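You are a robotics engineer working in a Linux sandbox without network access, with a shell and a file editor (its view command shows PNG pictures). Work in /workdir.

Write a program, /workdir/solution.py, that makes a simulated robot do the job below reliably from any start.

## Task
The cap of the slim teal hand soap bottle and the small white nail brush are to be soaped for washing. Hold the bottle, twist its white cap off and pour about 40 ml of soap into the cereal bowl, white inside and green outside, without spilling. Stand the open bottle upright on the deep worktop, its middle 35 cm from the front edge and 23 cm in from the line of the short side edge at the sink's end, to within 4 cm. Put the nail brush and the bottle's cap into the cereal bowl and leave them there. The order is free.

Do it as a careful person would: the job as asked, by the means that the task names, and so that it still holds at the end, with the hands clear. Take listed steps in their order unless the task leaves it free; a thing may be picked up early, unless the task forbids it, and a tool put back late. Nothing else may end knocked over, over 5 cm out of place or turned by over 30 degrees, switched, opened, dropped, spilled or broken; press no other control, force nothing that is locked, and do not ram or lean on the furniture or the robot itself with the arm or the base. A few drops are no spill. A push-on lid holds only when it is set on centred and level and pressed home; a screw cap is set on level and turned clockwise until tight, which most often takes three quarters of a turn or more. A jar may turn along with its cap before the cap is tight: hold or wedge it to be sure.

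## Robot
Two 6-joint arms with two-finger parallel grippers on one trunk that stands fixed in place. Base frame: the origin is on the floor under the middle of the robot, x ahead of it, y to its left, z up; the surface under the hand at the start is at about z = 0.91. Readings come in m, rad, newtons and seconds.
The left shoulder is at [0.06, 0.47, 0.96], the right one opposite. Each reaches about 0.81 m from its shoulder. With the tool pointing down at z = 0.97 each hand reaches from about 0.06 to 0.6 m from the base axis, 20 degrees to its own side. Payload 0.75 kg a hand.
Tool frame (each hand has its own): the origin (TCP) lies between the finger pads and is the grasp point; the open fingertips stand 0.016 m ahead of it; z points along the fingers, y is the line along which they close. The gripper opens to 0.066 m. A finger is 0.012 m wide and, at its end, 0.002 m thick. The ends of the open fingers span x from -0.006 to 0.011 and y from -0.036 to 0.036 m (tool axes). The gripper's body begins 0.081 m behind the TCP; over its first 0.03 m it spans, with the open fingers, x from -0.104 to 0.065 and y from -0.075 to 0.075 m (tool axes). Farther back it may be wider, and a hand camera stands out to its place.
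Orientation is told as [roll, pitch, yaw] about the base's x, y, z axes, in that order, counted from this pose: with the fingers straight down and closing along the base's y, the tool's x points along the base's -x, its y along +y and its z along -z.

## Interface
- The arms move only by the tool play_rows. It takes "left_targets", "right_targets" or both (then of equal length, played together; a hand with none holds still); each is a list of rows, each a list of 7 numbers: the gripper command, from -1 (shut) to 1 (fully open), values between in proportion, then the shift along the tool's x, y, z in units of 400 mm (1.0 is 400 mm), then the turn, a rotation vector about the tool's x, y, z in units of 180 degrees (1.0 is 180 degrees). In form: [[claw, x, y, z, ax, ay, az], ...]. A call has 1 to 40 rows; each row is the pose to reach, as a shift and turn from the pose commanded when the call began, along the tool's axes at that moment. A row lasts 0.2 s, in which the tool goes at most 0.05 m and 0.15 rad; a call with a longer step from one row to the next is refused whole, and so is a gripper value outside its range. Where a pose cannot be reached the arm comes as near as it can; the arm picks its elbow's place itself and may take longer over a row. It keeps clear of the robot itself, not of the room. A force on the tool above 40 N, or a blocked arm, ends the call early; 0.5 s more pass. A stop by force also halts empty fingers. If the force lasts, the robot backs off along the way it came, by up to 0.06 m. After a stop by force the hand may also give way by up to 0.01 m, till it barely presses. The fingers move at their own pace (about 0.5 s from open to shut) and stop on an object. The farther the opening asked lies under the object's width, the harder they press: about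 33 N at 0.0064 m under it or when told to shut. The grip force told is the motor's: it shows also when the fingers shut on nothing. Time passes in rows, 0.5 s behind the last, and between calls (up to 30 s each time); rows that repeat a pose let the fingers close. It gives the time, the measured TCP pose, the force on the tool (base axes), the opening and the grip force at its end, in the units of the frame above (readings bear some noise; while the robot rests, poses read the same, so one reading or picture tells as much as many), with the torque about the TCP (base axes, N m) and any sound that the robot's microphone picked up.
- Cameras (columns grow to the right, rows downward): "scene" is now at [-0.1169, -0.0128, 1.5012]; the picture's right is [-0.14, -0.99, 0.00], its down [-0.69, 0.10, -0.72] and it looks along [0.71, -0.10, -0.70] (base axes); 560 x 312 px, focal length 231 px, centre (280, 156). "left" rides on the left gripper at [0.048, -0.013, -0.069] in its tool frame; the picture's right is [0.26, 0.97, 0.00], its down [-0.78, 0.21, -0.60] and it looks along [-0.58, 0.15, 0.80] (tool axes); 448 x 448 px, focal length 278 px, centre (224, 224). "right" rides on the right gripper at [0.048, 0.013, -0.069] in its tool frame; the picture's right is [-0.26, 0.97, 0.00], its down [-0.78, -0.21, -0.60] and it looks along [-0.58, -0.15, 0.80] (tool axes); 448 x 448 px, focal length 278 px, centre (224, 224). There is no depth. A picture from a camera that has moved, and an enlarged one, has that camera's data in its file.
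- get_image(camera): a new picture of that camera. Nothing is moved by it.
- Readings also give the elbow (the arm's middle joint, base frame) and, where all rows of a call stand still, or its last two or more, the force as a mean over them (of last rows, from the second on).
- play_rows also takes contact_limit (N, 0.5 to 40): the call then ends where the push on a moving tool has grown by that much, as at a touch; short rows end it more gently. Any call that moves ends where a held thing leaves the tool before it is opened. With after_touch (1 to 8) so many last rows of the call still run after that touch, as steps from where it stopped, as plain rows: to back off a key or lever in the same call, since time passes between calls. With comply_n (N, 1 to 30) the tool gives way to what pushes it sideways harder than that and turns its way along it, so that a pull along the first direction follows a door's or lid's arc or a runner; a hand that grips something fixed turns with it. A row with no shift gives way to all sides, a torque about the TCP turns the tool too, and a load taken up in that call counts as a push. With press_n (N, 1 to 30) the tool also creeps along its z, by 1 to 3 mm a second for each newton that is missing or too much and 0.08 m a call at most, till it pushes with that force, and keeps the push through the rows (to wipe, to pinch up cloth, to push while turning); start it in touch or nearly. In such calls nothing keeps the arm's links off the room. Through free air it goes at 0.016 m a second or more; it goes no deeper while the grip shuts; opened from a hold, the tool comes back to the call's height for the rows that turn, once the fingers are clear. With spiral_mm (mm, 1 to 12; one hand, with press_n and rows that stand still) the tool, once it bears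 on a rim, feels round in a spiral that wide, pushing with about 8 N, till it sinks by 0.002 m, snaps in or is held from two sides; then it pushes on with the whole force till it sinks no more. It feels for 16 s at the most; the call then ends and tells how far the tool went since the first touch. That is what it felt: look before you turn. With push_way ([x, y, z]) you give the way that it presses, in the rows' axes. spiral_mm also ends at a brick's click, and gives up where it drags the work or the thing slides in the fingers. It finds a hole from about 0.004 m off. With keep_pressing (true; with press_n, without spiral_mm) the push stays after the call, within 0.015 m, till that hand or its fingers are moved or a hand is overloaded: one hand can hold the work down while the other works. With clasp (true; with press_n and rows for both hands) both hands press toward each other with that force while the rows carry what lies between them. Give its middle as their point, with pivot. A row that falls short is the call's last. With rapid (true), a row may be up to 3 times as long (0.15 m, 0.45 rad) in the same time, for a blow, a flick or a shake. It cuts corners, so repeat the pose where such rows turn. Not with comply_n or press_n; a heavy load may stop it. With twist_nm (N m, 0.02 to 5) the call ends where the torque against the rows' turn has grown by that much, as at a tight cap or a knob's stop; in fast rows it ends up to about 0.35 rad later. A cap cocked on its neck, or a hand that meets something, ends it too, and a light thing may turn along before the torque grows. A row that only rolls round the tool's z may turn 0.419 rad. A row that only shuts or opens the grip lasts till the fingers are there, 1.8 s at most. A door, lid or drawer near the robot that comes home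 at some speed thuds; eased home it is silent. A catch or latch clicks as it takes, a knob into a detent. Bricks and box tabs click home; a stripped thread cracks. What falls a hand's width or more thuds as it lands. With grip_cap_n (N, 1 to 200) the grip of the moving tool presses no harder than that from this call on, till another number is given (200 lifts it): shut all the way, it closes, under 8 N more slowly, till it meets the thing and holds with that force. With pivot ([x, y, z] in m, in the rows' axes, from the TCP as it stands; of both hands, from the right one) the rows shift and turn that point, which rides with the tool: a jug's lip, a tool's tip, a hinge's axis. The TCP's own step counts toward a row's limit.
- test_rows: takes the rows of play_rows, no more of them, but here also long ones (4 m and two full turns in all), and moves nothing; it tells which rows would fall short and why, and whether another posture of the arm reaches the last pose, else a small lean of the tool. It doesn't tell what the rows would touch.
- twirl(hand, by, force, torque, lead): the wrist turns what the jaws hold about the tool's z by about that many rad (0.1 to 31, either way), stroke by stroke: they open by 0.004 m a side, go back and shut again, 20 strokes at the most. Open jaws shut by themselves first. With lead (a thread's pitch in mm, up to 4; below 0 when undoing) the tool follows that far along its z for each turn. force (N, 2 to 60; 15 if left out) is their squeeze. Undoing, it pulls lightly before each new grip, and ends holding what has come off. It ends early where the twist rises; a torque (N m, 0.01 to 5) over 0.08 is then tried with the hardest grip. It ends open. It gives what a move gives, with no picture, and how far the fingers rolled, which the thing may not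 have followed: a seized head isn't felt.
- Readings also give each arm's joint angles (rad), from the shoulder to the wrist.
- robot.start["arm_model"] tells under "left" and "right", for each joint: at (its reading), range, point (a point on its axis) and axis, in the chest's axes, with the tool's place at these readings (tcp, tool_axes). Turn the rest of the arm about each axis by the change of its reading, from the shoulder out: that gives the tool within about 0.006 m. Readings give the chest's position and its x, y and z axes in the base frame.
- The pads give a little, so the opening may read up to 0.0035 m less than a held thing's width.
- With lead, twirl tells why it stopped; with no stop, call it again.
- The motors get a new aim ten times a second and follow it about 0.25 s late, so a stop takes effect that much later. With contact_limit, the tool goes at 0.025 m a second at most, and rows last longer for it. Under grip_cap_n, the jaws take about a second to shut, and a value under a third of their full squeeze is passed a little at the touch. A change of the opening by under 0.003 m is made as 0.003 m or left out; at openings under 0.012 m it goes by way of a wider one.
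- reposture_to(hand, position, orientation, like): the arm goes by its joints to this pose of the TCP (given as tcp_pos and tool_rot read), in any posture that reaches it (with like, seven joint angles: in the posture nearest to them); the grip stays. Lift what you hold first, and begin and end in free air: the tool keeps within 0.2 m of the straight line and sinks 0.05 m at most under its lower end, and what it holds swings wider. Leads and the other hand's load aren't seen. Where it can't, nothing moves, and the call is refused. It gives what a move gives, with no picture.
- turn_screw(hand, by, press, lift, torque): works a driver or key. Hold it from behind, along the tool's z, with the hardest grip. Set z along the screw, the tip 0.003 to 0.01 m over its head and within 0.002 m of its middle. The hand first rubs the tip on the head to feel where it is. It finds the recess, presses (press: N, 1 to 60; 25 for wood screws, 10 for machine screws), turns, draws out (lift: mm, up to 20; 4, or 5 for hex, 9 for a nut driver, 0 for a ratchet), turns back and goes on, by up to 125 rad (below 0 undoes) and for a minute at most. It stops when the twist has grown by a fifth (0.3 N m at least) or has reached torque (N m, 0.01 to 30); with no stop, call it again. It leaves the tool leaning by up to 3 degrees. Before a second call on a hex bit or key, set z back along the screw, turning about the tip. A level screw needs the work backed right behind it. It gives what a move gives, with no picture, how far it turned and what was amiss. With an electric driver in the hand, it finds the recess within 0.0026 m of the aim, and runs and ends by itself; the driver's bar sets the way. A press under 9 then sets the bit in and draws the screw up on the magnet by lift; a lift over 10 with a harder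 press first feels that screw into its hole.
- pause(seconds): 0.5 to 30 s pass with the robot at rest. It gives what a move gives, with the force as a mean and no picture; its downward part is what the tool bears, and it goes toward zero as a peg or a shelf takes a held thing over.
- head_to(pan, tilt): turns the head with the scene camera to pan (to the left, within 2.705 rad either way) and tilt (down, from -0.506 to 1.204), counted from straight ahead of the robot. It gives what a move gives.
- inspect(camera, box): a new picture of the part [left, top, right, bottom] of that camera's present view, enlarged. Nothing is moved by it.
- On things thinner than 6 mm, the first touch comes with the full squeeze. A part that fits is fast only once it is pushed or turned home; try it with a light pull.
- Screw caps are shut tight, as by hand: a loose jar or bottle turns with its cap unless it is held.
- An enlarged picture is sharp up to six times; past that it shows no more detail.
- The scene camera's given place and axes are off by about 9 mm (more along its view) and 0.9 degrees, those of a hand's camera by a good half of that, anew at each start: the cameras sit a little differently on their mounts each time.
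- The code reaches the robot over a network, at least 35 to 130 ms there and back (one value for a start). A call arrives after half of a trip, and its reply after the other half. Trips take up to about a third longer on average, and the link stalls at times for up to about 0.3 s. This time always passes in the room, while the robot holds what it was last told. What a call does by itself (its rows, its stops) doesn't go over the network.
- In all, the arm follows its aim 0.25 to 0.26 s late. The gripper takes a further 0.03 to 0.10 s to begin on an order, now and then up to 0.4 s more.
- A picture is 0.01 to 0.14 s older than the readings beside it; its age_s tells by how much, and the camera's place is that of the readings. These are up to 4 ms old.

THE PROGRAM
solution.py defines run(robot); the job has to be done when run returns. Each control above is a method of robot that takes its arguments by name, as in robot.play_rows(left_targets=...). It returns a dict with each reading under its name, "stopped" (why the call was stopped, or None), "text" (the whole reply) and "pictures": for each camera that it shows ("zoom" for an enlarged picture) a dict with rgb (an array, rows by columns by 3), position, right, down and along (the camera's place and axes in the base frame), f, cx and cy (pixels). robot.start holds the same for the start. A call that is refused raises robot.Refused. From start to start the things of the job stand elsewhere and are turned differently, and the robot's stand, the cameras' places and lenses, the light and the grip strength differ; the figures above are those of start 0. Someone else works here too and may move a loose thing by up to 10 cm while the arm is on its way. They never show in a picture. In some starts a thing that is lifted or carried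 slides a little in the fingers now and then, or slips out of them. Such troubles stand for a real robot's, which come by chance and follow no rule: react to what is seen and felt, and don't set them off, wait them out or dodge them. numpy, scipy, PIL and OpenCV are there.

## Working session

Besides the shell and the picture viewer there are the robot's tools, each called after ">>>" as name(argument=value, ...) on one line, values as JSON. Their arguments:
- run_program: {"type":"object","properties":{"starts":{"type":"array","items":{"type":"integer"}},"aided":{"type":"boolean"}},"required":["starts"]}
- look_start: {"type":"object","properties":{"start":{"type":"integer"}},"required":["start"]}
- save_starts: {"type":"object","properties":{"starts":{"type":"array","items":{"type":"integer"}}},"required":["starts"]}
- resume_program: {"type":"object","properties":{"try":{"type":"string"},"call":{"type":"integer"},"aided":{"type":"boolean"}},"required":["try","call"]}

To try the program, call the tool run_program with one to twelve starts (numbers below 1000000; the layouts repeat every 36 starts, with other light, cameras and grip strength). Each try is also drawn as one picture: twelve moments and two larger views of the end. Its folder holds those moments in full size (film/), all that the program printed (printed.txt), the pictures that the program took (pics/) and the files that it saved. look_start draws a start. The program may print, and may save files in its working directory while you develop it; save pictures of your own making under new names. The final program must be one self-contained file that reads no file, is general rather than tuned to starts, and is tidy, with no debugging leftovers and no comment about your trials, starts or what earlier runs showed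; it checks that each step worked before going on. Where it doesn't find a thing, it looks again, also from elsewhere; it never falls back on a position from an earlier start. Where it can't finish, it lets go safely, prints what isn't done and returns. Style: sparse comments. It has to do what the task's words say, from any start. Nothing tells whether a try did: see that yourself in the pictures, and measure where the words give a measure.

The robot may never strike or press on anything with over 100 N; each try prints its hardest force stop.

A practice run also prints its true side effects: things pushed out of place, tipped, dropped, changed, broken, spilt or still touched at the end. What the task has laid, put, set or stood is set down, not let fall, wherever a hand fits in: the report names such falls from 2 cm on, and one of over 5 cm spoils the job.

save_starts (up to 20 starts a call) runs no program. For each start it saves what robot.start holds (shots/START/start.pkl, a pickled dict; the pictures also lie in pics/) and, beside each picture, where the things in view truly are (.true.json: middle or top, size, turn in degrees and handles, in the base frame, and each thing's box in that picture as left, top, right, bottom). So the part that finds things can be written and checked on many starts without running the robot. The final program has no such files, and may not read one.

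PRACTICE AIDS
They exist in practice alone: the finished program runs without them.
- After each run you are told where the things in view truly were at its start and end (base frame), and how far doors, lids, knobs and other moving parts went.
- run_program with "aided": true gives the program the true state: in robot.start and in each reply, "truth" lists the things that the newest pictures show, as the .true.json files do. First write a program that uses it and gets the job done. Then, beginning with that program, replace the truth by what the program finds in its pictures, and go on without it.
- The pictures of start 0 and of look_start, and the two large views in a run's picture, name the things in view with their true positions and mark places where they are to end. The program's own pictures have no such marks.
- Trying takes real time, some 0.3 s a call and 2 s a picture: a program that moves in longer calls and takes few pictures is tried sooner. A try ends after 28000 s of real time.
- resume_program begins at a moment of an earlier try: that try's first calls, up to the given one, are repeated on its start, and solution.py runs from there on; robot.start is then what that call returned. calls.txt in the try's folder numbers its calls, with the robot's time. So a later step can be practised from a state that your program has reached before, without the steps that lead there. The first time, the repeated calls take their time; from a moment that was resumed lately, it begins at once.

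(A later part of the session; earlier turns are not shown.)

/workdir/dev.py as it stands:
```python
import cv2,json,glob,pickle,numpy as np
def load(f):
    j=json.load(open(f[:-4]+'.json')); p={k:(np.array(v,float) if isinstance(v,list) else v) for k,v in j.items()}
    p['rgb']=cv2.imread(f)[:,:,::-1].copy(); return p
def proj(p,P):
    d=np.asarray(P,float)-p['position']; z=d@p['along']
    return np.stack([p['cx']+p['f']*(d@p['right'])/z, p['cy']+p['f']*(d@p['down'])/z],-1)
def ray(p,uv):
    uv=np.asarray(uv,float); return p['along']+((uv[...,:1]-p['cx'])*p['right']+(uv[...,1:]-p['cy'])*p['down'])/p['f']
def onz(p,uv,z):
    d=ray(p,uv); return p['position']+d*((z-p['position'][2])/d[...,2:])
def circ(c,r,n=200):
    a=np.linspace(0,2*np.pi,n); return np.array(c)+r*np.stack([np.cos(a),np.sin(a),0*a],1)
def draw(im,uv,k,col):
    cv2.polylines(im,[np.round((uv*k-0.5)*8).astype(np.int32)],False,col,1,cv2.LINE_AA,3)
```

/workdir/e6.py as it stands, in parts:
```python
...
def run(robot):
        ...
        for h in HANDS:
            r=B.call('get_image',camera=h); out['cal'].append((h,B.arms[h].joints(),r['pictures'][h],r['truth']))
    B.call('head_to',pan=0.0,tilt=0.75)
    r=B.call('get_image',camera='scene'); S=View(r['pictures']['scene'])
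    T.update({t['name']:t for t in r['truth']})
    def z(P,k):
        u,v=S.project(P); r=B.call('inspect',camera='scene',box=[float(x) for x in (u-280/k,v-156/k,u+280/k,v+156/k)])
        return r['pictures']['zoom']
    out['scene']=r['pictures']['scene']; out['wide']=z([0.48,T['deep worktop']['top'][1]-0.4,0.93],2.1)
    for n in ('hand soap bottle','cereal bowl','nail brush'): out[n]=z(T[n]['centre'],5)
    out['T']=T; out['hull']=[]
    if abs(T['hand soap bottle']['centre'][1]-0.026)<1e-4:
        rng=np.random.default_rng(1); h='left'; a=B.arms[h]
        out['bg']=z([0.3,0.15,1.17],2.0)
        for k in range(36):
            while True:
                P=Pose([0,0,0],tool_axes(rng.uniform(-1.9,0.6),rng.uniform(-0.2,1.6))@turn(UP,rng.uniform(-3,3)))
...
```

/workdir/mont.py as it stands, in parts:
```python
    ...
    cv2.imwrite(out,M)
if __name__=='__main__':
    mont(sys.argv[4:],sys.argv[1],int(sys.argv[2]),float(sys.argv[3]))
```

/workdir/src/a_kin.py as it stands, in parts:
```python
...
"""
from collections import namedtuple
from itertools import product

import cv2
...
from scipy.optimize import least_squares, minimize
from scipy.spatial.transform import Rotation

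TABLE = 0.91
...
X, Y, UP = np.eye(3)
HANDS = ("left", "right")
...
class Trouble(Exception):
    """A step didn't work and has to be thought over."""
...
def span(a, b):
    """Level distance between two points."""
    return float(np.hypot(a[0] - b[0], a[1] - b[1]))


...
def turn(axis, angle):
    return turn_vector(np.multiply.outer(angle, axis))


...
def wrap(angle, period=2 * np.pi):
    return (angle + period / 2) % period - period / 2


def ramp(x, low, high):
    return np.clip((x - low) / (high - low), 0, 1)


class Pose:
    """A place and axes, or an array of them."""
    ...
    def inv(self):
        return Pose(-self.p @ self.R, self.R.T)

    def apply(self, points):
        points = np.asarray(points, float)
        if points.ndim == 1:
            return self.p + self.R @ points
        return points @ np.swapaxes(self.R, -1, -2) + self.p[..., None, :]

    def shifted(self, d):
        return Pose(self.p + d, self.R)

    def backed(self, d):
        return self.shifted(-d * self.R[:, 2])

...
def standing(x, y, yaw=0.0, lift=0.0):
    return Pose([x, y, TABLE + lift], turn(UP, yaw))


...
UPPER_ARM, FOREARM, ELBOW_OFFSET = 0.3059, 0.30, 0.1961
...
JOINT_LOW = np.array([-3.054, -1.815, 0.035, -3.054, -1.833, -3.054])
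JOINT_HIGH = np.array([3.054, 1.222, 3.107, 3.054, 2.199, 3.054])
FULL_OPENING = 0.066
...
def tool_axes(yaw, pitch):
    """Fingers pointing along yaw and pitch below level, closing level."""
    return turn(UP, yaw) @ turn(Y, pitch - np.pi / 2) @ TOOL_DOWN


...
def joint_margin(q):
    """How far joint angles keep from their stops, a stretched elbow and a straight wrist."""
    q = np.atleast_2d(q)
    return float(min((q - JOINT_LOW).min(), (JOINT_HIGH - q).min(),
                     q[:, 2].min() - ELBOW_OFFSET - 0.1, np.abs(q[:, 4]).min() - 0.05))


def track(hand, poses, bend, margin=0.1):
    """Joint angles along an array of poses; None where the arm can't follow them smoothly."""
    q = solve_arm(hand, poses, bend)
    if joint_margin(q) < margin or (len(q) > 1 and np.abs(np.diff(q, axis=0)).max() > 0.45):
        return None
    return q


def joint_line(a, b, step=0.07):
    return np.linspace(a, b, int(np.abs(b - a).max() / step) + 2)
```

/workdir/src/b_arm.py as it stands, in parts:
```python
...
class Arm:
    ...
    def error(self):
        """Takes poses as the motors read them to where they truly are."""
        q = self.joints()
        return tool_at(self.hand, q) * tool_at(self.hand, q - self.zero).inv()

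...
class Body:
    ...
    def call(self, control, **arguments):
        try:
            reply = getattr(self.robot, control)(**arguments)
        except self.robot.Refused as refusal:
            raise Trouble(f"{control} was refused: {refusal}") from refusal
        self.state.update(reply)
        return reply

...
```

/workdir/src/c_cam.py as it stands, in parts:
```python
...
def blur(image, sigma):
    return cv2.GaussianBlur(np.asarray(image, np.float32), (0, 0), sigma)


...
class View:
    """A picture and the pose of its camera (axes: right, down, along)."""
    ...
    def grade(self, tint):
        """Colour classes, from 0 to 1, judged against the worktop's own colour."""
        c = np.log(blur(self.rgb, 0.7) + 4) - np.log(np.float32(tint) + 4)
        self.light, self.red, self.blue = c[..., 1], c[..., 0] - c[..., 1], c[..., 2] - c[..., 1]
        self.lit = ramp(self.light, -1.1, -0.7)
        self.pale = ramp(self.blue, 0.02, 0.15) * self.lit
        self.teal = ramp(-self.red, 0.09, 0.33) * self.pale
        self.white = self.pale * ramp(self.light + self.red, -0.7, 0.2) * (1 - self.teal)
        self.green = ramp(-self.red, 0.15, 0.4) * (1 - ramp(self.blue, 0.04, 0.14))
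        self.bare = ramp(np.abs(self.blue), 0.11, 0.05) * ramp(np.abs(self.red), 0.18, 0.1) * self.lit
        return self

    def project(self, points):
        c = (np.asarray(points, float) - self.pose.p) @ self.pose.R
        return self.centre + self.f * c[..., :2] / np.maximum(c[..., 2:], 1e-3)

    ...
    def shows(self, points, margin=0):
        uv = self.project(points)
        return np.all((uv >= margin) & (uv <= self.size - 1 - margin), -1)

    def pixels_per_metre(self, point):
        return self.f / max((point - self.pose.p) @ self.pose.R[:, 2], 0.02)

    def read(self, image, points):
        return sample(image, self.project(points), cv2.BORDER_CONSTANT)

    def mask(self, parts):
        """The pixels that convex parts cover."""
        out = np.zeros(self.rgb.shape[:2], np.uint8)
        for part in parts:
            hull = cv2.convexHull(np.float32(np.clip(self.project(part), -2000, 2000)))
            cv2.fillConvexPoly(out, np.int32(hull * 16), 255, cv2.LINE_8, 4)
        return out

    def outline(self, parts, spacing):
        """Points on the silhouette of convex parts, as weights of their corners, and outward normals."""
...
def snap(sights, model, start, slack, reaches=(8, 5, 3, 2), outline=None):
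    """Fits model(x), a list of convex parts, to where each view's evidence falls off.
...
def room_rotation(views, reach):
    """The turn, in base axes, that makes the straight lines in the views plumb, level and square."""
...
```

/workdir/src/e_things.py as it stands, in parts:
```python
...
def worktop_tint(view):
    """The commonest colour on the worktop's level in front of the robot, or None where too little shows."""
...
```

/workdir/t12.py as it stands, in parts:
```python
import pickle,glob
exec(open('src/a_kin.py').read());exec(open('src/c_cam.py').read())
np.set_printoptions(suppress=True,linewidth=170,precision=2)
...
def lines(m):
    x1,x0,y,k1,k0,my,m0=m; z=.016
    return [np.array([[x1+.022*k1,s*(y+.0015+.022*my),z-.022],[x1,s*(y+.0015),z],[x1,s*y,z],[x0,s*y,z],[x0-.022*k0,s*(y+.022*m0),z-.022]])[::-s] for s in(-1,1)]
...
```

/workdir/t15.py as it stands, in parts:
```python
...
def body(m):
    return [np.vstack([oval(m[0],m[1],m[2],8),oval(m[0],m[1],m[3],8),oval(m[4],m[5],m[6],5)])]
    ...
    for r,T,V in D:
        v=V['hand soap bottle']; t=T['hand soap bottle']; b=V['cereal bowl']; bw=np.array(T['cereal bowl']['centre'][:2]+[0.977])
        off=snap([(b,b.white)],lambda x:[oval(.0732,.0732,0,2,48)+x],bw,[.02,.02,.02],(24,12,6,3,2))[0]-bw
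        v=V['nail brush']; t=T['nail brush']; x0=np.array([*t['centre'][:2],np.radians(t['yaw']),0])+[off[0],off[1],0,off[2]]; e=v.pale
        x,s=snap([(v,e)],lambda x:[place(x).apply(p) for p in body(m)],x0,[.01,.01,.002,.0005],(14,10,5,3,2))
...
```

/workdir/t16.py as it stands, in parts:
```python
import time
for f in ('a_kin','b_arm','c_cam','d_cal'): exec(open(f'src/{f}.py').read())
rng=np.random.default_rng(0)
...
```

View /workdir/v/a.png

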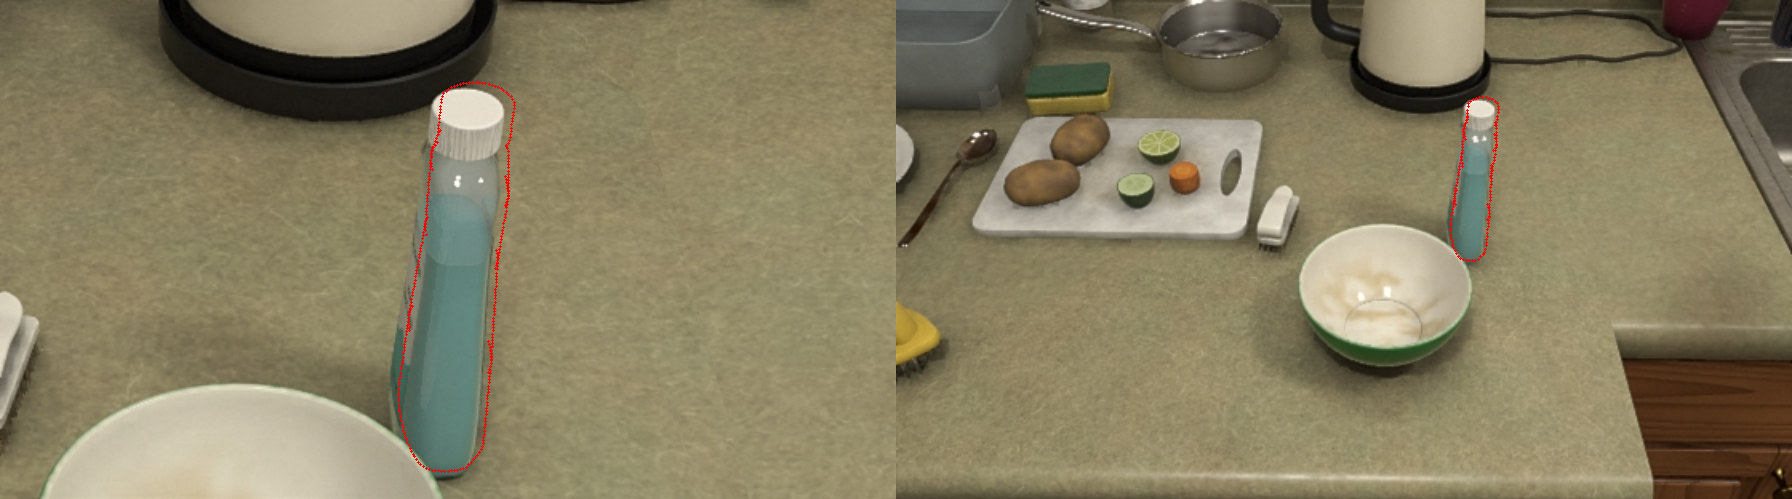

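```bash
cd /workdir && cat > t18.py <<'EOF'
exec(open('t17.py').read().split("if __name__")[0])
import dev
p='runs/005_start0/pics/'
tr=worktop_tint(View(dev.load(p+'000_right.png'))); tl=worktop_tint(View(dev.load(p+'000_left.png'))); print(tr,tl,worktop_tint(View(dev.load(p+'000_scene.png'))))
rows=[]
for f in (p+'009_right.png',p+'016_right.png',p+'022_right.png','runs/009_start0/pics/201_right.png',p+'042_left.png',p+'048_left.png'):
    v=View(dev.load(f)).grade(tr if 'right' in f else tl)
    g=lambda e:np.dstack([np.uint8(255*np.clip(e,0,1))]*3)
    rows.append(np.vstack([v.rgb[...,::-1].astype(np.uint8),g(ramp(v.blue-v.red,0.1,0.55)*v.lit),g(v.white)]))
cv2.imwrite('v/a.png',cv2.resize(np.hstack(rows),None,fx=.65,fy=.65,interpolation=cv2.INTER_AREA))
for i in range(0,36,3):
    print(i,[worktop_tint(View(dev.load(f'shots/{i}/pics/000_{c}.png'))) for c in ('scene','left','right')])
EOF
python3 t18.py
```

```text
[145.  139.4 104.2] [125.6 112.6  80.1] [116.8 106.   77.8]
0 [array([116.8, 106. ,  77.8], dtype=float32), array([125.6, 112.6,  80.1], dtype=float32), array([145. , 139.4, 104.2], dtype=float32)]
3 [array([156.4, 146.4, 109.4], dtype=float32), array([167.1, 155. , 115.5], dtype=float32), array([154.9, 151.1, 119. ], dtype=float32)]
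6 [array([129.8, 122.2,  96.3], dtype=float32), array([119. , 109.6,  86.5], dtype=float32), array([152.3, 157.2, 130.3], dtype=float32)]
9 [array([136. , 132.1, 102.5], dtype=float32), array([110.7, 107.3,  83.2], dtype=float32), array([140.1, 134.6, 105.1], dtype=float32)]
12 [array([137.6, 123.4,  93.7], dtype=float32), array([124.8, 113.3,  84.2], dtype=float32), array([157.2, 151. , 117.4], dtype=float32)]
15 [array([135.3, 132.2, 104.8], dtype=float32), array([146.4, 135.3, 105.2], dtype=float32), array([150.6, 147.4, 117.5], dtype=float32)]
18 [array([157.4, 151.3, 119.1], dtype=float32), array([157.8, 143.8, 108.3], dtype=float32), array([171.2, 176.8, 145.8], dtype=float32)]
21 [array([140.3, 132.3,  96.4], dtype=float32), array([140.8, 130.6,  96.4], dtype=float32), None]
24 [array([168.7, 159.8, 120.5], dtype=float32), array([145.7, 138.2, 103.7], dtype=float32), array([153.9, 148.3, 113.2], dtype=float32)]
27 [array([141.5, 135. , 106.9], dtype=float32), array([133.4, 127.3,  99.1], dtype=float32), None]
30 [array([154. , 140.7, 104.9], dtype=float32), array([136.9, 124. ,  92.3], dtype=float32), array([147.9, 128.6,  93.9], dtype=float32)]
33 [array([133.6, 121.8,  88.2], dtype=float32), array([146.1, 132.7,  98.3], dtype=float32), array([149.9, 139.5, 101.5], dtype=float32)]
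```

View /workdir/v/a.png

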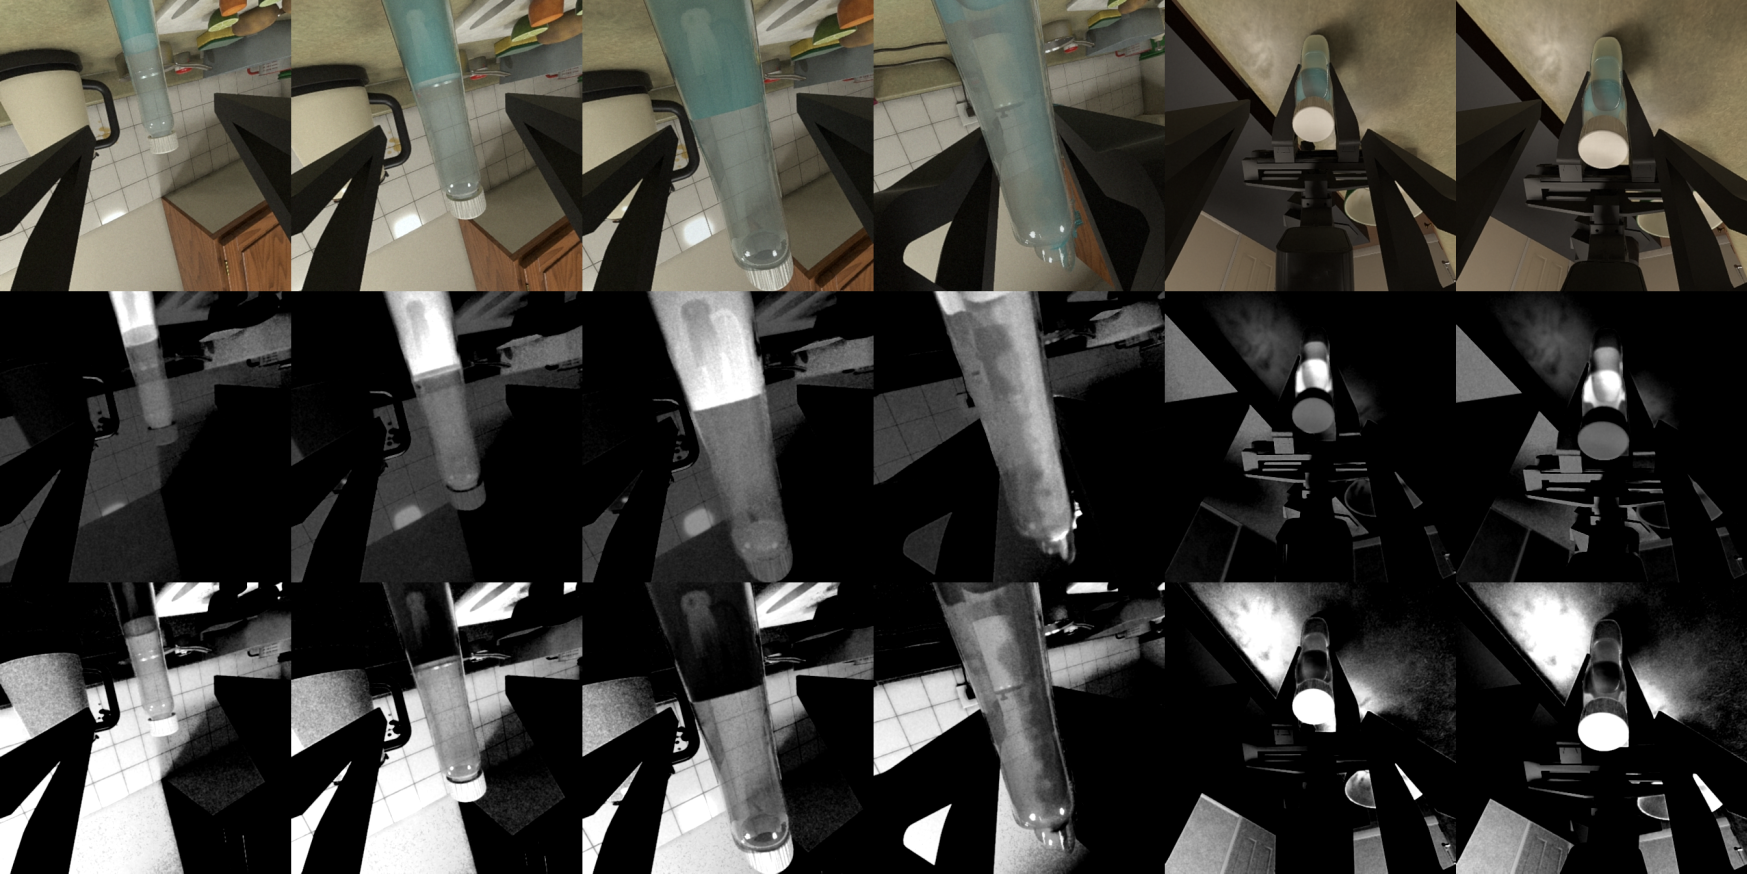

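```bash
cd /workdir && python3 - <<'EOF'
s=open('src/a_kin.py').read()
s=s.replace("""from collections import namedtuple
from itertools import product
""","""import heapq
from collections import Counter, namedtuple
from itertools import product
""").replace("from scipy.spatial.transform import Rotation","from scipy.spatial.distance import cdist\nfrom scipy.spatial.transform import Rotation")
s=s.replace('''    q = np.atleast_2d(q)
    return float(min((q - JOINT_LOW).min(), (JOINT_HIGH - q).min(),
                     q[:, 2].min() - ELBOW_OFFSET - 0.1, np.abs(q[:, 4]).min() - 0.05))
''','''    stops = np.minimum(q - JOINT_LOW, JOINT_HIGH - q).min(-1)
    return np.minimum(stops, np.minimum(q[..., 2] - ELBOW_OFFSET - 0.1, np.abs(q[..., 4]) - 0.05))
''').replace("if joint_margin(q) < margin or","if joint_margin(q).min() < margin or")
s=s.replace('''        return Pose(-self.p @ self.R, self.R.T)
''','''        return Pose(-(self.p[..., None, :] @ self.R)[..., 0, :], np.swapaxes(self.R, -1, -2))
''').replace("return self.shifted(-d * self.R[:, 2])","return self.shifted(-d * self.R[..., 2])")
s=s.replace('''    return Pose([x, y, TABLE + lift], turn(UP, yaw))
''','''    x, y, yaw, lift = np.broadcast_arrays(x, y, yaw, lift)
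    return Pose(np.stack([x, y, TABLE + lift], -1), turn(UP, yaw))


def choices(*ranges):
    """Every combination of the ranges, as one array for each."""
    return np.array(list(product(*ranges))).T
''')
s=s.replace('''def joint_line(a, b, step=0.07):
    return np.linspace(a, b, int(np.abs(b - a).max() / step) + 2)''','''def joint_line(a, b, step):
    """Joint angles from a to b, easing in and out."""
    t = np.linspace(0, 1, int(np.max(np.abs(b - a) * [1, 1, 1, 0.6, 0.6, 0.6]) / step) + 3)[:, None]
    return a + (b - a) * (0.3 * t + 0.7 * t * t * (3 - 2 * t))''')
open('src/a_kin.py','w').write(s)
s=open('src/c_cam.py').read()
s=s.replace("""        self.green = ramp(-self.red, 0.15, 0.4) * (1 - ramp(self.blue, 0.04, 0.14))
""","""        self.cool = ramp(self.blue - self.red, 0.08, 0.5) * self.lit
""")
open('src/c_cam.py','w').write(s)
EOF
cat > src/e_things.py <<'EOF'


# ---------------------------------------------------------------- the things of the job

def ring(a, b, z, power=2.0, n=24):
    t = np.arange(n) * 2 * np.pi / n
    c, s = np.cos(t), np.sin(t)
    return np.stack([a * np.sign(c) * np.abs(c) ** (2 / power),
                     b * np.sign(s) * np.abs(s) ** (2 / power), np.full(n, z)], 1)


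# Half width, half thickness and height of the bottle's sections.
BOTTLE_SECTIONS = [(0.0263, 0.0138, 0.0), (0.0298, 0.017, 0.008), (0.0272, 0.016, 0.05),
                   (0.0226, 0.0134, 0.1), (0.0249, 0.0138, 0.132), (0.0145, 0.0129, 0.146)]
BOTTLE_RINGS = [ring(*section, 3.0) for section in BOTTLE_SECTIONS]
BOTTLE_PARTS = [np.vstack(BOTTLE_RINGS[a:b]) for a, b in ((0, 3), (2, 4), (3, 5), (4, 6))]
BOTTLE_BALLS = [(x, 0, z, 0.016) for x in (-0.013, 0.013) for z in np.linspace(0.016, 0.128, 7)]
BOTTLE_BALLS += [(0, 0, 0.151, 0.015)]
NECK = np.vstack([ring(0.0115, 0.0115, z) for z in (0.146, 0.162)])
LIP = np.array([0.0, 0.0, 0.162])

CAP_RADIUS, CAP_HEIGHT, CAP_SEAT = 0.0135, 0.015, Pose([0, 0, 0.15])
CAP_SHELL = np.vstack([ring(CAP_RADIUS, CAP_RADIUS, z) for z in (0, CAP_HEIGHT)])
CAP_BALLS = [(x, y, 0.0075, 0.0075) for x, y, _ in ring(0.008, 0.008, 0, n=6)]

BRUSH_BACK = np.vstack([ring(0.036, 0.014, 0.012, 8), ring(0.036, 0.014, 0.019, 8), ring(0.0297, 0.0107, 0.0347, 5)])
BRUSH_BALLS = [(x, 0, z, 0.014) for x in (-0.024, -0.008, 0.008, 0.024) for z in (0.014, 0.024)]

# Radius and height along the inside of the bowl, and the millilitres up to there.
WALL_HEIGHT = np.linspace(0.0107, 0.067, 60)
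WALL_RADIUS = np.interp(WALL_HEIGHT, [0.0107, 0.0151, 0.0187, 0.0235, 0.0272, 0.043, 0.058, 0.067],
                        [0.034, 0.0379, 0.0425, 0.049, 0.0522, 0.0635, 0.0705, 0.0732])
WALL_ML = np.append(0, np.cumsum(np.pi * WALL_RADIUS[1:] * WALL_RADIUS[:-1] * np.diff(WALL_HEIGHT))) * 1e6
RIM_RADIUS, RIM_HEIGHT = WALL_RADIUS[-1], WALL_HEIGHT[-1]
RIM = ring(RIM_RADIUS, RIM_RADIUS, RIM_HEIGHT, n=48)

# The tool's pose on a thing before the jaws shut, and the thing's pose in the tool after it.
Grasp = namedtuple("Grasp", "kind tool hold liking")


def grasps(height, pitch, yaws, skews=(0.0,), liking=0.0):
    return [Grasp((height, pitch), Pose(height * UP, tool_axes(yaw + skew, pitch)),
                  Pose(height * UP, tool_axes(yaw, pitch)).inv(), liking - 0.6 * abs(skew))
            for yaw in yaws for skew in skews]


def low_grasps(tips, yaws):
    """From above, at several slants, with the fingertips so high over the worktop."""
    return [g for slant in (0.0, -0.25, 0.25, -0.5, 0.5, -0.7, 0.7)
            for g in grasps(tips + 0.016 * np.cos(slant) + 0.006 * abs(np.sin(slant)), np.pi / 2 + slant, yaws,
                            liking=-0.25 * abs(slant))]


ENDS, ALL_ROUND, SKEWS = (0.0, np.pi), np.arange(16) * np.pi / 8, (0.0, -0.13, 0.13, -0.26, 0.26)
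POURING_GRASPS = grasps(0.087, 0.33, ENDS, SKEWS)
BODY_GRASPS = POURING_GRASPS + grasps(0.1, 0.6, ENDS, SKEWS, -0.1)
LIFTING_GRASPS = BODY_GRASPS + [g for pitch in (0.35, 0.7) for g in grasps(0.158, pitch, ALL_ROUND, liking=-0.5)]


class Thing:
    """A shape for the eyes, balls for the planner, and where it is: standing free or in a hand."""
    balls, grasps, yaws, leans = [], [], [0.0], [0.0]
    opening, back = 0.054, 0.07
    pose = hand = hold = None

    @property
    def middle(self):
        return np.vstack(self.parts).mean(0)

    def parts_at(self, pose):
        return [pose.apply(part) for part in self.parts]

    def balls_at(self, pose):
        balls = np.array(self.balls, float).reshape(-1, 4)
        return pose.apply(balls[:, :3]), balls[:, 3]

    def evidence(self, view):
        return view.white

    def plausible(self, view, pose):
        return True


class Bottle(Thing):
    name, balls, grasps, yaws = "bottle", BOTTLE_BALLS, LIFTING_GRASPS, np.arange(4) * np.pi / 4
    parts = BOTTLE_PARTS + [CAP_SEAT.apply(CAP_SHELL)]
    opening, back, radius = FULL_OPENING, 0.085, 0.03
    capped = True

    def lose_cap(self):
        self.capped, self.parts, self.grasps = False, BOTTLE_PARTS + [NECK], BODY_GRASPS

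    def evidence(self, view):
        return view.cool if view.close else 0.7 * view.pale + 0.3 * view.cool

    def plausible(self, view, pose):
        return view.read(view.cool, pose.apply(np.linspace(0.005, 0.1, 20)[:, None] * UP)).max() > 0.6


class Cap(Thing):
    name, parts, balls, radius = "cap", [CAP_SHELL], CAP_BALLS, 0.014
    grasps, leans = low_grasps(0.004, ALL_ROUND), (0.0, -0.3, 0.3)


class Brush(Thing):
    name, parts, balls, radius = "nail brush", [BRUSH_BACK], BRUSH_BALLS, 0.037
    grasps, yaws = low_grasps(0.009, ENDS), np.arange(8) * np.pi / 8


class Bowl(Thing):
    name, parts, radius = "bowl", [RIM], 0.076

    def evidence(self, view):
        return view.pale
EOF
cat > src/f_find.py <<'EOF'


# ---------------------------------------------------------------- finding

# The stretch of worktop, from its corner, that is searched and worked on.
WORK_DEPTH, WORK_WIDTH = 0.46, 0.58
UNSEEN = 0.3


def grid(low, high, step):
    """Points on the worktop's level that cover a rectangle, by rows of x and columns of y."""
    x, y = np.meshgrid(*[np.arange(low[k], high[k] + step / 2, step) for k in (0, 1)], indexing="ij")
    return np.stack([x, y, np.full_like(x, TABLE)], -1)


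def search(view, evidence, thing, centre, reach, step, yaws):
    """A score and the standing pose near centre whose silhouette has evidence within it and none around it."""
    best = -1.0, standing(*centre[:2])
    if not view.shows(centre + thing.middle, -view.size[0] / 3):
        return best
    scale = view.pixels_per_metre(centre + thing.middle)
    evidence = blur(evidence, max(0.4 * step * scale, 0.5)) - UNSEEN
    shifts = grid([-reach] * 2, [reach] * 2, step).reshape(-1, 1, 3) * [1, 1, 0]
    for yaw in yaws:
        parts = thing.parts_at(standing(*centre[:2], yaw))
        weights, normal = view.outline(parts, 0.008 * scale)
        edge, outward = weights @ np.vstack(parts), normal @ view.pose.R[:, :2].T
        inner, outer = [view.read(evidence, np.vstack([edge + gap * outward for gap in gaps]) + shifts).mean(1) + UNSEEN
                        for gaps in ((-0.004, -0.008), (0.005, 0.011))]
        score = inner - 1.5 * outer
        k = np.argmax(score)
        if score[k] > best[0]:
            best = float(score[k]), standing(*(centre + shifts[k, 0])[:2], yaw)
    return best


def fit_standing(view, evidence, thing, pose):
    """The standing pose whose outline lies best on the edges in the view, and the share of it that does."""
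    scale = view.pixels_per_metre(pose.p + thing.middle)
    reaches = [max(r * scale, 2.0) for r in (0.006, 0.004, 0.002, 0.0015)]
    turns, slack = ((0.0, -0.25, 0.25), 0.2) if len(thing.yaws) > 1 else ((0.0,), 1e-4)
    fits = [snap([(view, evidence)], lambda x: thing.parts_at(standing(*x)), [*pose.p[:2], pose.yaw() + t, 0.0],
                 [0.01, 0.01, slack, 0.002], reaches) for t in turns]
    x, share = max(fits, key=lambda fit: fit[1])
    return standing(*x[:3]), share


def worktop_tint(view):
    """The commonest colour on the worktop's level in front of the robot, or None where too little shows."""
    points = grid((0.3, -0.3), (0.65, 0.5), 0.01).reshape(-1, 3)
    colours = np.log(view.read(blur(view.rgb, 1.5), points) + 4)
    colours = colours[view.shows(points, 4) & (colours[:, 1] > np.log(45))]
    if len(colours) < 200:
        return None
    traits = np.column_stack([colours[:, 1] / 0.25, (colours[:, ::2] - colours[:, 1:2]) / 0.05])
    near = cdist(traits[::8], traits) < 1
    return np.exp(np.median(colours[near[near.sum(1).argmax()]], 0)) - 4


def find_corner(view):
    """The worktop's front corner at the sink's end, where it stands out against the wooden fronts, or None."""
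    step, rounded_edge = 0.002, 0.023
    points = grid((0.1, -0.7), (0.65, 0.6), step)
    bare, wood = view.read(view.bare, points), view.read(ramp(view.red, 0.15, 0.35), points)

    def strip(image, x0, x1, y0, y1):
        size = [int(round(d / step)) for d in (x1 - x0, y1 - y0)]
        return ndimage.shift(ndimage.uniform_filter(image, size, mode="constant"),
                             (-(x0 + x1) / 2 / step, -(y0 + y1) / 2 / step), order=1)

    contrast = bare - wood
    front = strip(contrast, 0, 0.016, 0.02, 0.3) - strip(contrast, -0.016, 0, 0.02, 0.3)
    side = strip(contrast, 0.02, 0.17, 0, 0.012) - strip(contrast, 0.02, 0.17, -0.012, 0)
    score = np.sqrt(np.maximum(front, 0) * np.maximum(side, 0)) * ramp(strip(bare, -0.01, 0.12, -0.1, -0.03), 0.6, 0.2)
    k = np.unravel_index(np.argmax(score), score.shape)
    return points[k] + rounded_edge * X if score[k] > 0.6 else None


def soap_in_bowl(view, bowl, hidden):
    """Millilitres by how far the puddle climbs the bowl's wall; None where too little of it shows."""
    opening = cv2.erode(view.mask([bowl.apply(RIM)]), np.ones((7, 7))) > 0
    clear = np.float32(cv2.erode(np.uint8(opening & ~hidden & (view.lit > 0.9)), np.ones((3, 3))))
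    soap = ramp(-view.red, 0.15, 0.65)
    floor = bowl.apply(np.vstack([ring(r, r, WALL_HEIGHT[0] + 0.002, n=int(r * 2000)) for r in np.arange(1, 11) * 0.003]))
    seen = view.read(clear, floor) > 0.9
    if seen.mean() < 0.15:
        return None
    covered = float(view.read(soap, floor)[seen].mean())
    ml = np.arange(10.5, 80)
    wall = bowl.apply(np.vstack([ring(r, r, z, n=48) for r, z in zip(np.interp(ml, WALL_ML, WALL_RADIUS),
                                                                   np.interp(ml, WALL_ML, WALL_HEIGHT))]))
    seen = view.read(clear, wall).reshape(len(ml), -1).min(0) > 0.9
    if covered < 0.9:
        return 14.0 * covered
    if seen.sum() < 6:
        return None
    return 10.0 + float(np.median(view.read(soap, wall).reshape(len(ml), -1).sum(0)[seen]))


class Eyes:
    """The three cameras, with their mounting errors taken out."""

    def __init__(self, body):
        self.body = body
        self.mount = {camera: Pose(np.zeros(3)) for camera in ("scene", *HANDS)}
        self.tint, self.whole = {}, None

    def raw(self, camera):
        return View(self.body.call("get_image", camera=camera)["pictures"][camera])

    def placed(self, camera, view):
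        view.pose, view.close = view.pose * self.mount[camera], camera in HANDS
        if view.close:
            view.pose = self.body.arms[camera].error() * view.pose
        if self.tint.get(camera) is None:
            self.tint[camera] = worktop_tint(view)
        tints = [self.tint[c] for c in (camera, *self.tint) if self.tint[c] is not None]
        if not tints:
            raise Trouble("the worktop isn't in view")
        return view.grade(tints[0])

    def look(self, camera):
        return self.placed(camera, self.raw(camera))

    def face(self, pan, tilt):
        """Turns the head and squares its camera with the room's lines."""
        self.body.call("head_to", pan=pan, tilt=tilt)
        view = self.raw("scene")
        fix = room_rotation([view], 0.04)
        if fix is not None:
            self.mount["scene"] = Pose(self.mount["scene"].p, view.pose.R.T @ fix @ view.pose.R)
        self.whole = self.placed("scene", view)
        return self.whole

    def shift_head(self, d):
        self.mount["scene"] = self.mount["scene"].shifted(self.mount["scene"].R @ self.whole.pose.R.T @ d)
        self.whole.pose = self.whole.pose.shifted(d)

    def zoom(self, point, width):
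        """An enlarged picture from the head, about width metres across at the point."""
        size = self.whole.size
        half = size / 2 * np.clip(width * self.whole.pixels_per_metre(point) / size[0], 1 / 6, 0.99)
        middle = np.clip(self.whole.project(point), half, size - half)
        reply = self.body.call("inspect", camera="scene", box=[*(middle - half).tolist(), *(middle + half).tolist()])
        return self.placed("scene", View(reply["pictures"]["zoom"]))
EOF
cat > t17.py <<'EOF'
import pickle,glob,time,json
for f in ('a_kin','c_cam','d_cal','e_things','f_find'): exec(open(f'src/{f}.py').read())
np.set_printoptions(suppress=True,linewidth=170,precision=1)
def mk(d):
    v=View.__new__(View); v.__dict__.update(d); v.pose=Pose(*v.pose); v.close=False; return v
D=[(r,T,{k:mk(d) for k,d in V.items()}) for r,T,V in pickle.load(open('sc.pkl','rb'))]
TH={'hand soap bottle':Bottle(),'cereal bowl':Bowl(),'nail brush':Brush(),'cap':Cap()}
if __name__=='__main__':
  for r,T,V in D:
    tint=worktop_tint(V['scene'])
    for v in V.values(): v.grade(tint)
    cor=np.array(T['deep worktop']['top'])-[.39,.65,0]
    print(r,'corner',(find_corner(V['scene'])-cor)[:2]*1000)
    w=V['wide']; op=np.ones(w.rgb.shape[:2],bool)
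    for n in ('cereal bowl','hand soap bottle','nail brush','cap'):
        th=TH[n]; t0=time.time(); e=np.where(op,th.evidence(w),UNSEEN)
        res=[search(w,e,th,p,0.064,0.008,th.yaws) for p in grid(cor[:2]+0.05,cor[:2]+(0.44,0.57),0.13).reshape(-1,3)]
        res=sorted([x for x in res if th.plausible(w,x[1])],key=lambda x:-x[0]); s,P=res[0]
        if n=='cap': print('    cap',round(s,2),(P.p-cor)[:2]*100); continue
        nxt=next((x for x in res if span(x[1].p,P.p)>0.05),(0,P))
        t1=time.time()-t0
        z=V[n]; s2,P2=search(z,th.evidence(z),th,P.p,0.012,0.003,np.arange(12)*np.pi/12 if len(th.yaws)>1 else [0])
        P3,sh=fit_standing(z,th.evidence(z),th,P2)
        t=T[n]; print('   ',n[:10],'coarse %.2f (next %.2f at %s)'%(s,nxt[0],(nxt[1].p-cor)[:2]*100),(P.p-t['centre'])[:2]*1000,'fine %.2f'%s2,(P3.p-t['centre'])[:2]*1000,round(np.degrees(wrap(P3.yaw()-np.radians(t['yaw']),np.pi)),1),'share %.2f  %.2fs'%(sh,t1))
        op=op&(cv2.dilate(w.mask(th.parts_at(P)),np.ones((5,5)))==0)
EOF
python3 t17.py
```

```text
runs/011_start10 corner [11. -6.]
    cereal bow coarse 0.67 (next 0.15 at [28.6 53. ]) [16.  0.] fine 0.86 [ 7.6 -4.6] 81.0 share 0.91  0.07s
    hand soap  coarse 0.49 (next 0.14 at [24.4 28.6]) [15. -3.] fine 0.62 [13.  -2.9] 12.8 share 0.63  0.27s
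    nail brush coarse 0.68 (next 0.47 at [44.  60.2]) [19.  4.] fine 0.78 [13.9  0.4] 0.9 share 0.70  0.21s
    cap 0.35 [31.  61.8]
runs/011_start13 corner [ 7. -2.]
    cereal bow coarse 0.81 (next 0.18 at [27.8 54.6]) [11. -3.] fine 0.92 [4. 0.] -31.0 share 0.99  0.06s
    hand soap  coarse 0.60 (next 0.33 at [37.6 24.4]) [18. -5.] fine 0.88 [10.8 -0.6] -15.2 share 0.88  0.25s
    nail brush coarse 0.69 (next 0.49 at [43.2 60.2]) [11.  1.] fine 0.81 [11.2  1.4] -0.7 share 0.79  0.20s
    cap 0.29 [31.  61.8]
runs/011_start19 corner [ 9. 10.]
    cereal bow coarse 0.77 (next 0.16 at [27. 53.]) [ 0. 12.] fine 0.93 [6.8 8.8] -59.0 share 1.00  0.06s
    hand soap  coarse 0.34 (next 0.12 at [37.6 31.8]) [-38.   4.] fine 0.55 [-18.5   4.8] 89.7 share 0.63  0.25s
    nail brush coarse 0.69 (next 0.54 at [41.6 60.2]) [5. 6.] fine 0.82 [3.6 4.4] -0.1 share 0.70  0.21s
    cap 0.39 [50.4 33.4]
runs/011_start28 corner [ 1. -6.]
    cereal bow coarse 0.72 (next 0.16 at [26.2 47.2]) [ 5. -4.] fine 0.76 [-1.8 -3.8] 66.0 share 1.00  0.06s
    hand soap  coarse 0.51 (next 0.04 at [41.6 50.6]) [ 6. -1.] fine 0.63 [-1.  -3.3] 3.1 share 0.80  0.25s
    nail brush coarse 0.65 (next 0.49 at [28.6 57.8]) [ 1. -4.] fine 0.79 [ 2.8 -1.4] 0.1 share 0.79  0.22s
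    cap 0.37 [30.2 61.8]
runs/012_start0 corner [5. 0.]
    cereal bow coarse 0.79 (next 0.16 at [27.8 53. ]) [ 0. -2.] fine 0.92 [ 3.3 -1.7] -6.0 share 1.00  0.06s
    hand soap  coarse 0.64 (next 0.37 at [24.4 24.6]) [-7. -2.] fine 0.81 [-3.4 -2.5] 0.3 share 0.98  0.26s
    nail brush coarse 0.60 (next 0.50 at [41.6 59.4]) [-5. -5.] fine 0.74 [ 1.9 -3.5] 0.8 share 0.83  0.22s
    cap 0.33 [29.4 61. ]
runs/012_start11 corner [5. 6.]
    cereal bow coarse 0.76 (next 0.16 at [27.8 54.6]) [8. 7.] fine 0.84 [5.2 7.2] -75.0 share 0.95  0.06s
    hand soap  coarse 0.70 (next 0.16 at [37.6 21.2]) [6. 9.] fine 0.90 [3.2 7.2] -3.4 share 0.99  0.26s
    nail brush coarse 0.72 (next 0.56 at [42.4 61. ]) [7. 7.] fine 0.72 [7.5 8.3] 0.1 share 0.77  0.22s
    cap 0.31 [30.2 62.6]
runs/012_start14 corner [-3. -4.]
    cereal bow coarse 0.65 (next 0.15 at [23.6 24.4]) [-6. -6.] fine 0.81 [-6.8 -1.9] 83.0 share 1.00  0.06s
    hand soap  coarse 0.66 (next 0.60 at [21.2 24.4]) [7. 2.] fine 0.91 [-5.  -1.5] -1.1 share 0.99  0.26s
    nail brush coarse 0.54 (next 0.53 at [31.8 31. ]) [101. 295.] fine 0.51 [112.3 296.1] 23.8 share 0.50  0.21s
    cap 0.38 [35. 31.]
runs/012_start21 corner [ 3. -4.]
    cereal bow coarse 0.75 (next 0.15 at [35.  49.6]) [-1. -5.] fine 0.87 [ 0.3 -1.8] -71.0 share 0.96  0.06s
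    hand soap  coarse 0.67 (next 0.52 at [23.6 18.8]) [ 5. -0.] fine 0.88 [-4.1 -2.5] -2.6 share 0.97  0.25s
    nail brush coarse 0.66 (next 0.43 at [41.6 59.4]) [ 1. -1.] fine 0.73 [-0.1 -2.7] -0.1 share 0.73  0.22s
    cap 0.37 [41.6 61. ]
runs/012_start26 corner [11.  4.]
    cereal bow coarse 0.75 (next 0.16 at [28.6 53.8]) [13.  2.] fine 0.91 [11.3  5.5] -59.0 share 0.99  0.06s
    hand soap  coarse 0.64 (next 0.45 at [24.4 26.2]) [17.  8.] fine 0.79 [11.7  6.7] 1.8 share 0.92  0.26s
    nail brush coarse 0.69 (next 0.48 at [44. 61.]) [20. 13.] fine 0.81 [14.4  8.8] -0.4 share 0.87  0.20s
    cap 0.37 [44.  62.6]
runs/012_start3 corner [1. 4.]
    cereal bow coarse 0.62 (next 0.16 at [27.  53.8]) [-2.  1.] fine 0.73 [-1.5  3.7] -87.0 share 0.96  0.06s
    hand soap  coarse 0.72 (next 0.56 at [22.8 14. ]) [-1.  3.] fine 0.83 [-3.7  4.1] -0.2 share 0.83  0.25s
    nail brush coarse 0.52 (next 0.46 at [41.6 60.2]) [-2.  1.] fine 0.68 [-0.2  5. ] 0.4 share 0.71  0.20s
    cap 0.33 [29.4 61.8]
```

```bash
cd /workdir && cat > t18.py <<'EOF'
exec(open('t17.py').read().split("if __name__")[0])
ims=[]
for r,T,V in D:
    if r.endswith(('start13','start10','start19')):
        tint=worktop_tint(V['scene']); z=V['hand soap bottle'].grade(tint); t=T['hand soap bottle']; th=TH['hand soap bottle']
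        P=standing(*t['centre'][:2],np.radians(t['yaw']))
        e=th.evidence(z)
        x,sh=snap([(z,e)], lambda x: th.parts_at(standing(*x)), [*P.p[:2], P.yaw(), 0.0],[0.01,0.01,0.001,0.002],(20,10,5,3,2))
        print(r,[ (d,round(snap([(z,e)], lambda x: th.parts_at(standing(*x)), x+[0,0,np.radians(d),0],[0.01,0.01,0.001,0.002],(8,5,3,2))[1],2)) for d in range(-20,21,5)],x[3])
        parts=th.parts_at(standing(*x)); w,n=z.outline(parts,4); uv=w@z.project(np.vstack(parts))
        o=cv2.resize(z.rgb[:,190:370,::-1].astype(np.uint8),None,fx=2.5,fy=2.5,interpolation=2)
        for p in uv: cv2.circle(o,tuple(np.int32((p-[190,0]+.5)*2.5)),1,(0,0,255),-1)
        g=cv2.resize(np.uint8(255*z.cool)[:,230:330],None,fx=2.5,fy=2.5)
        ims+= [o[:,60:-60],np.dstack([g]*3)]
cv2.imwrite('v/a.png',np.hstack(ims))
EOF
python3 t18.py
```

```text
runs/011_start10 [(-20, 0.46), (-15, 0.53), (-10, 0.6), (-5, 0.64), (0, 0.69), (5, 0.68), (10, 0.7), (15, 0.68), (20, 0.65)] 0.0033033488629808025
runs/011_start13 [(-20, 0.88), (-15, 0.9), (-10, 0.88), (-5, 0.89), (0, 0.89), (5, 0.86), (10, 0.83), (15, 0.79), (20, 0.68)] 0.0022023983179101044
runs/011_start19 [(-20, 0.55), (-15, 0.65), (-10, 0.65), (-5, 0.9), (0, 0.97), (5, 0.86), (10, 0.56), (15, 0.32), (20, 0.24)] -0.0006345646759137874
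```

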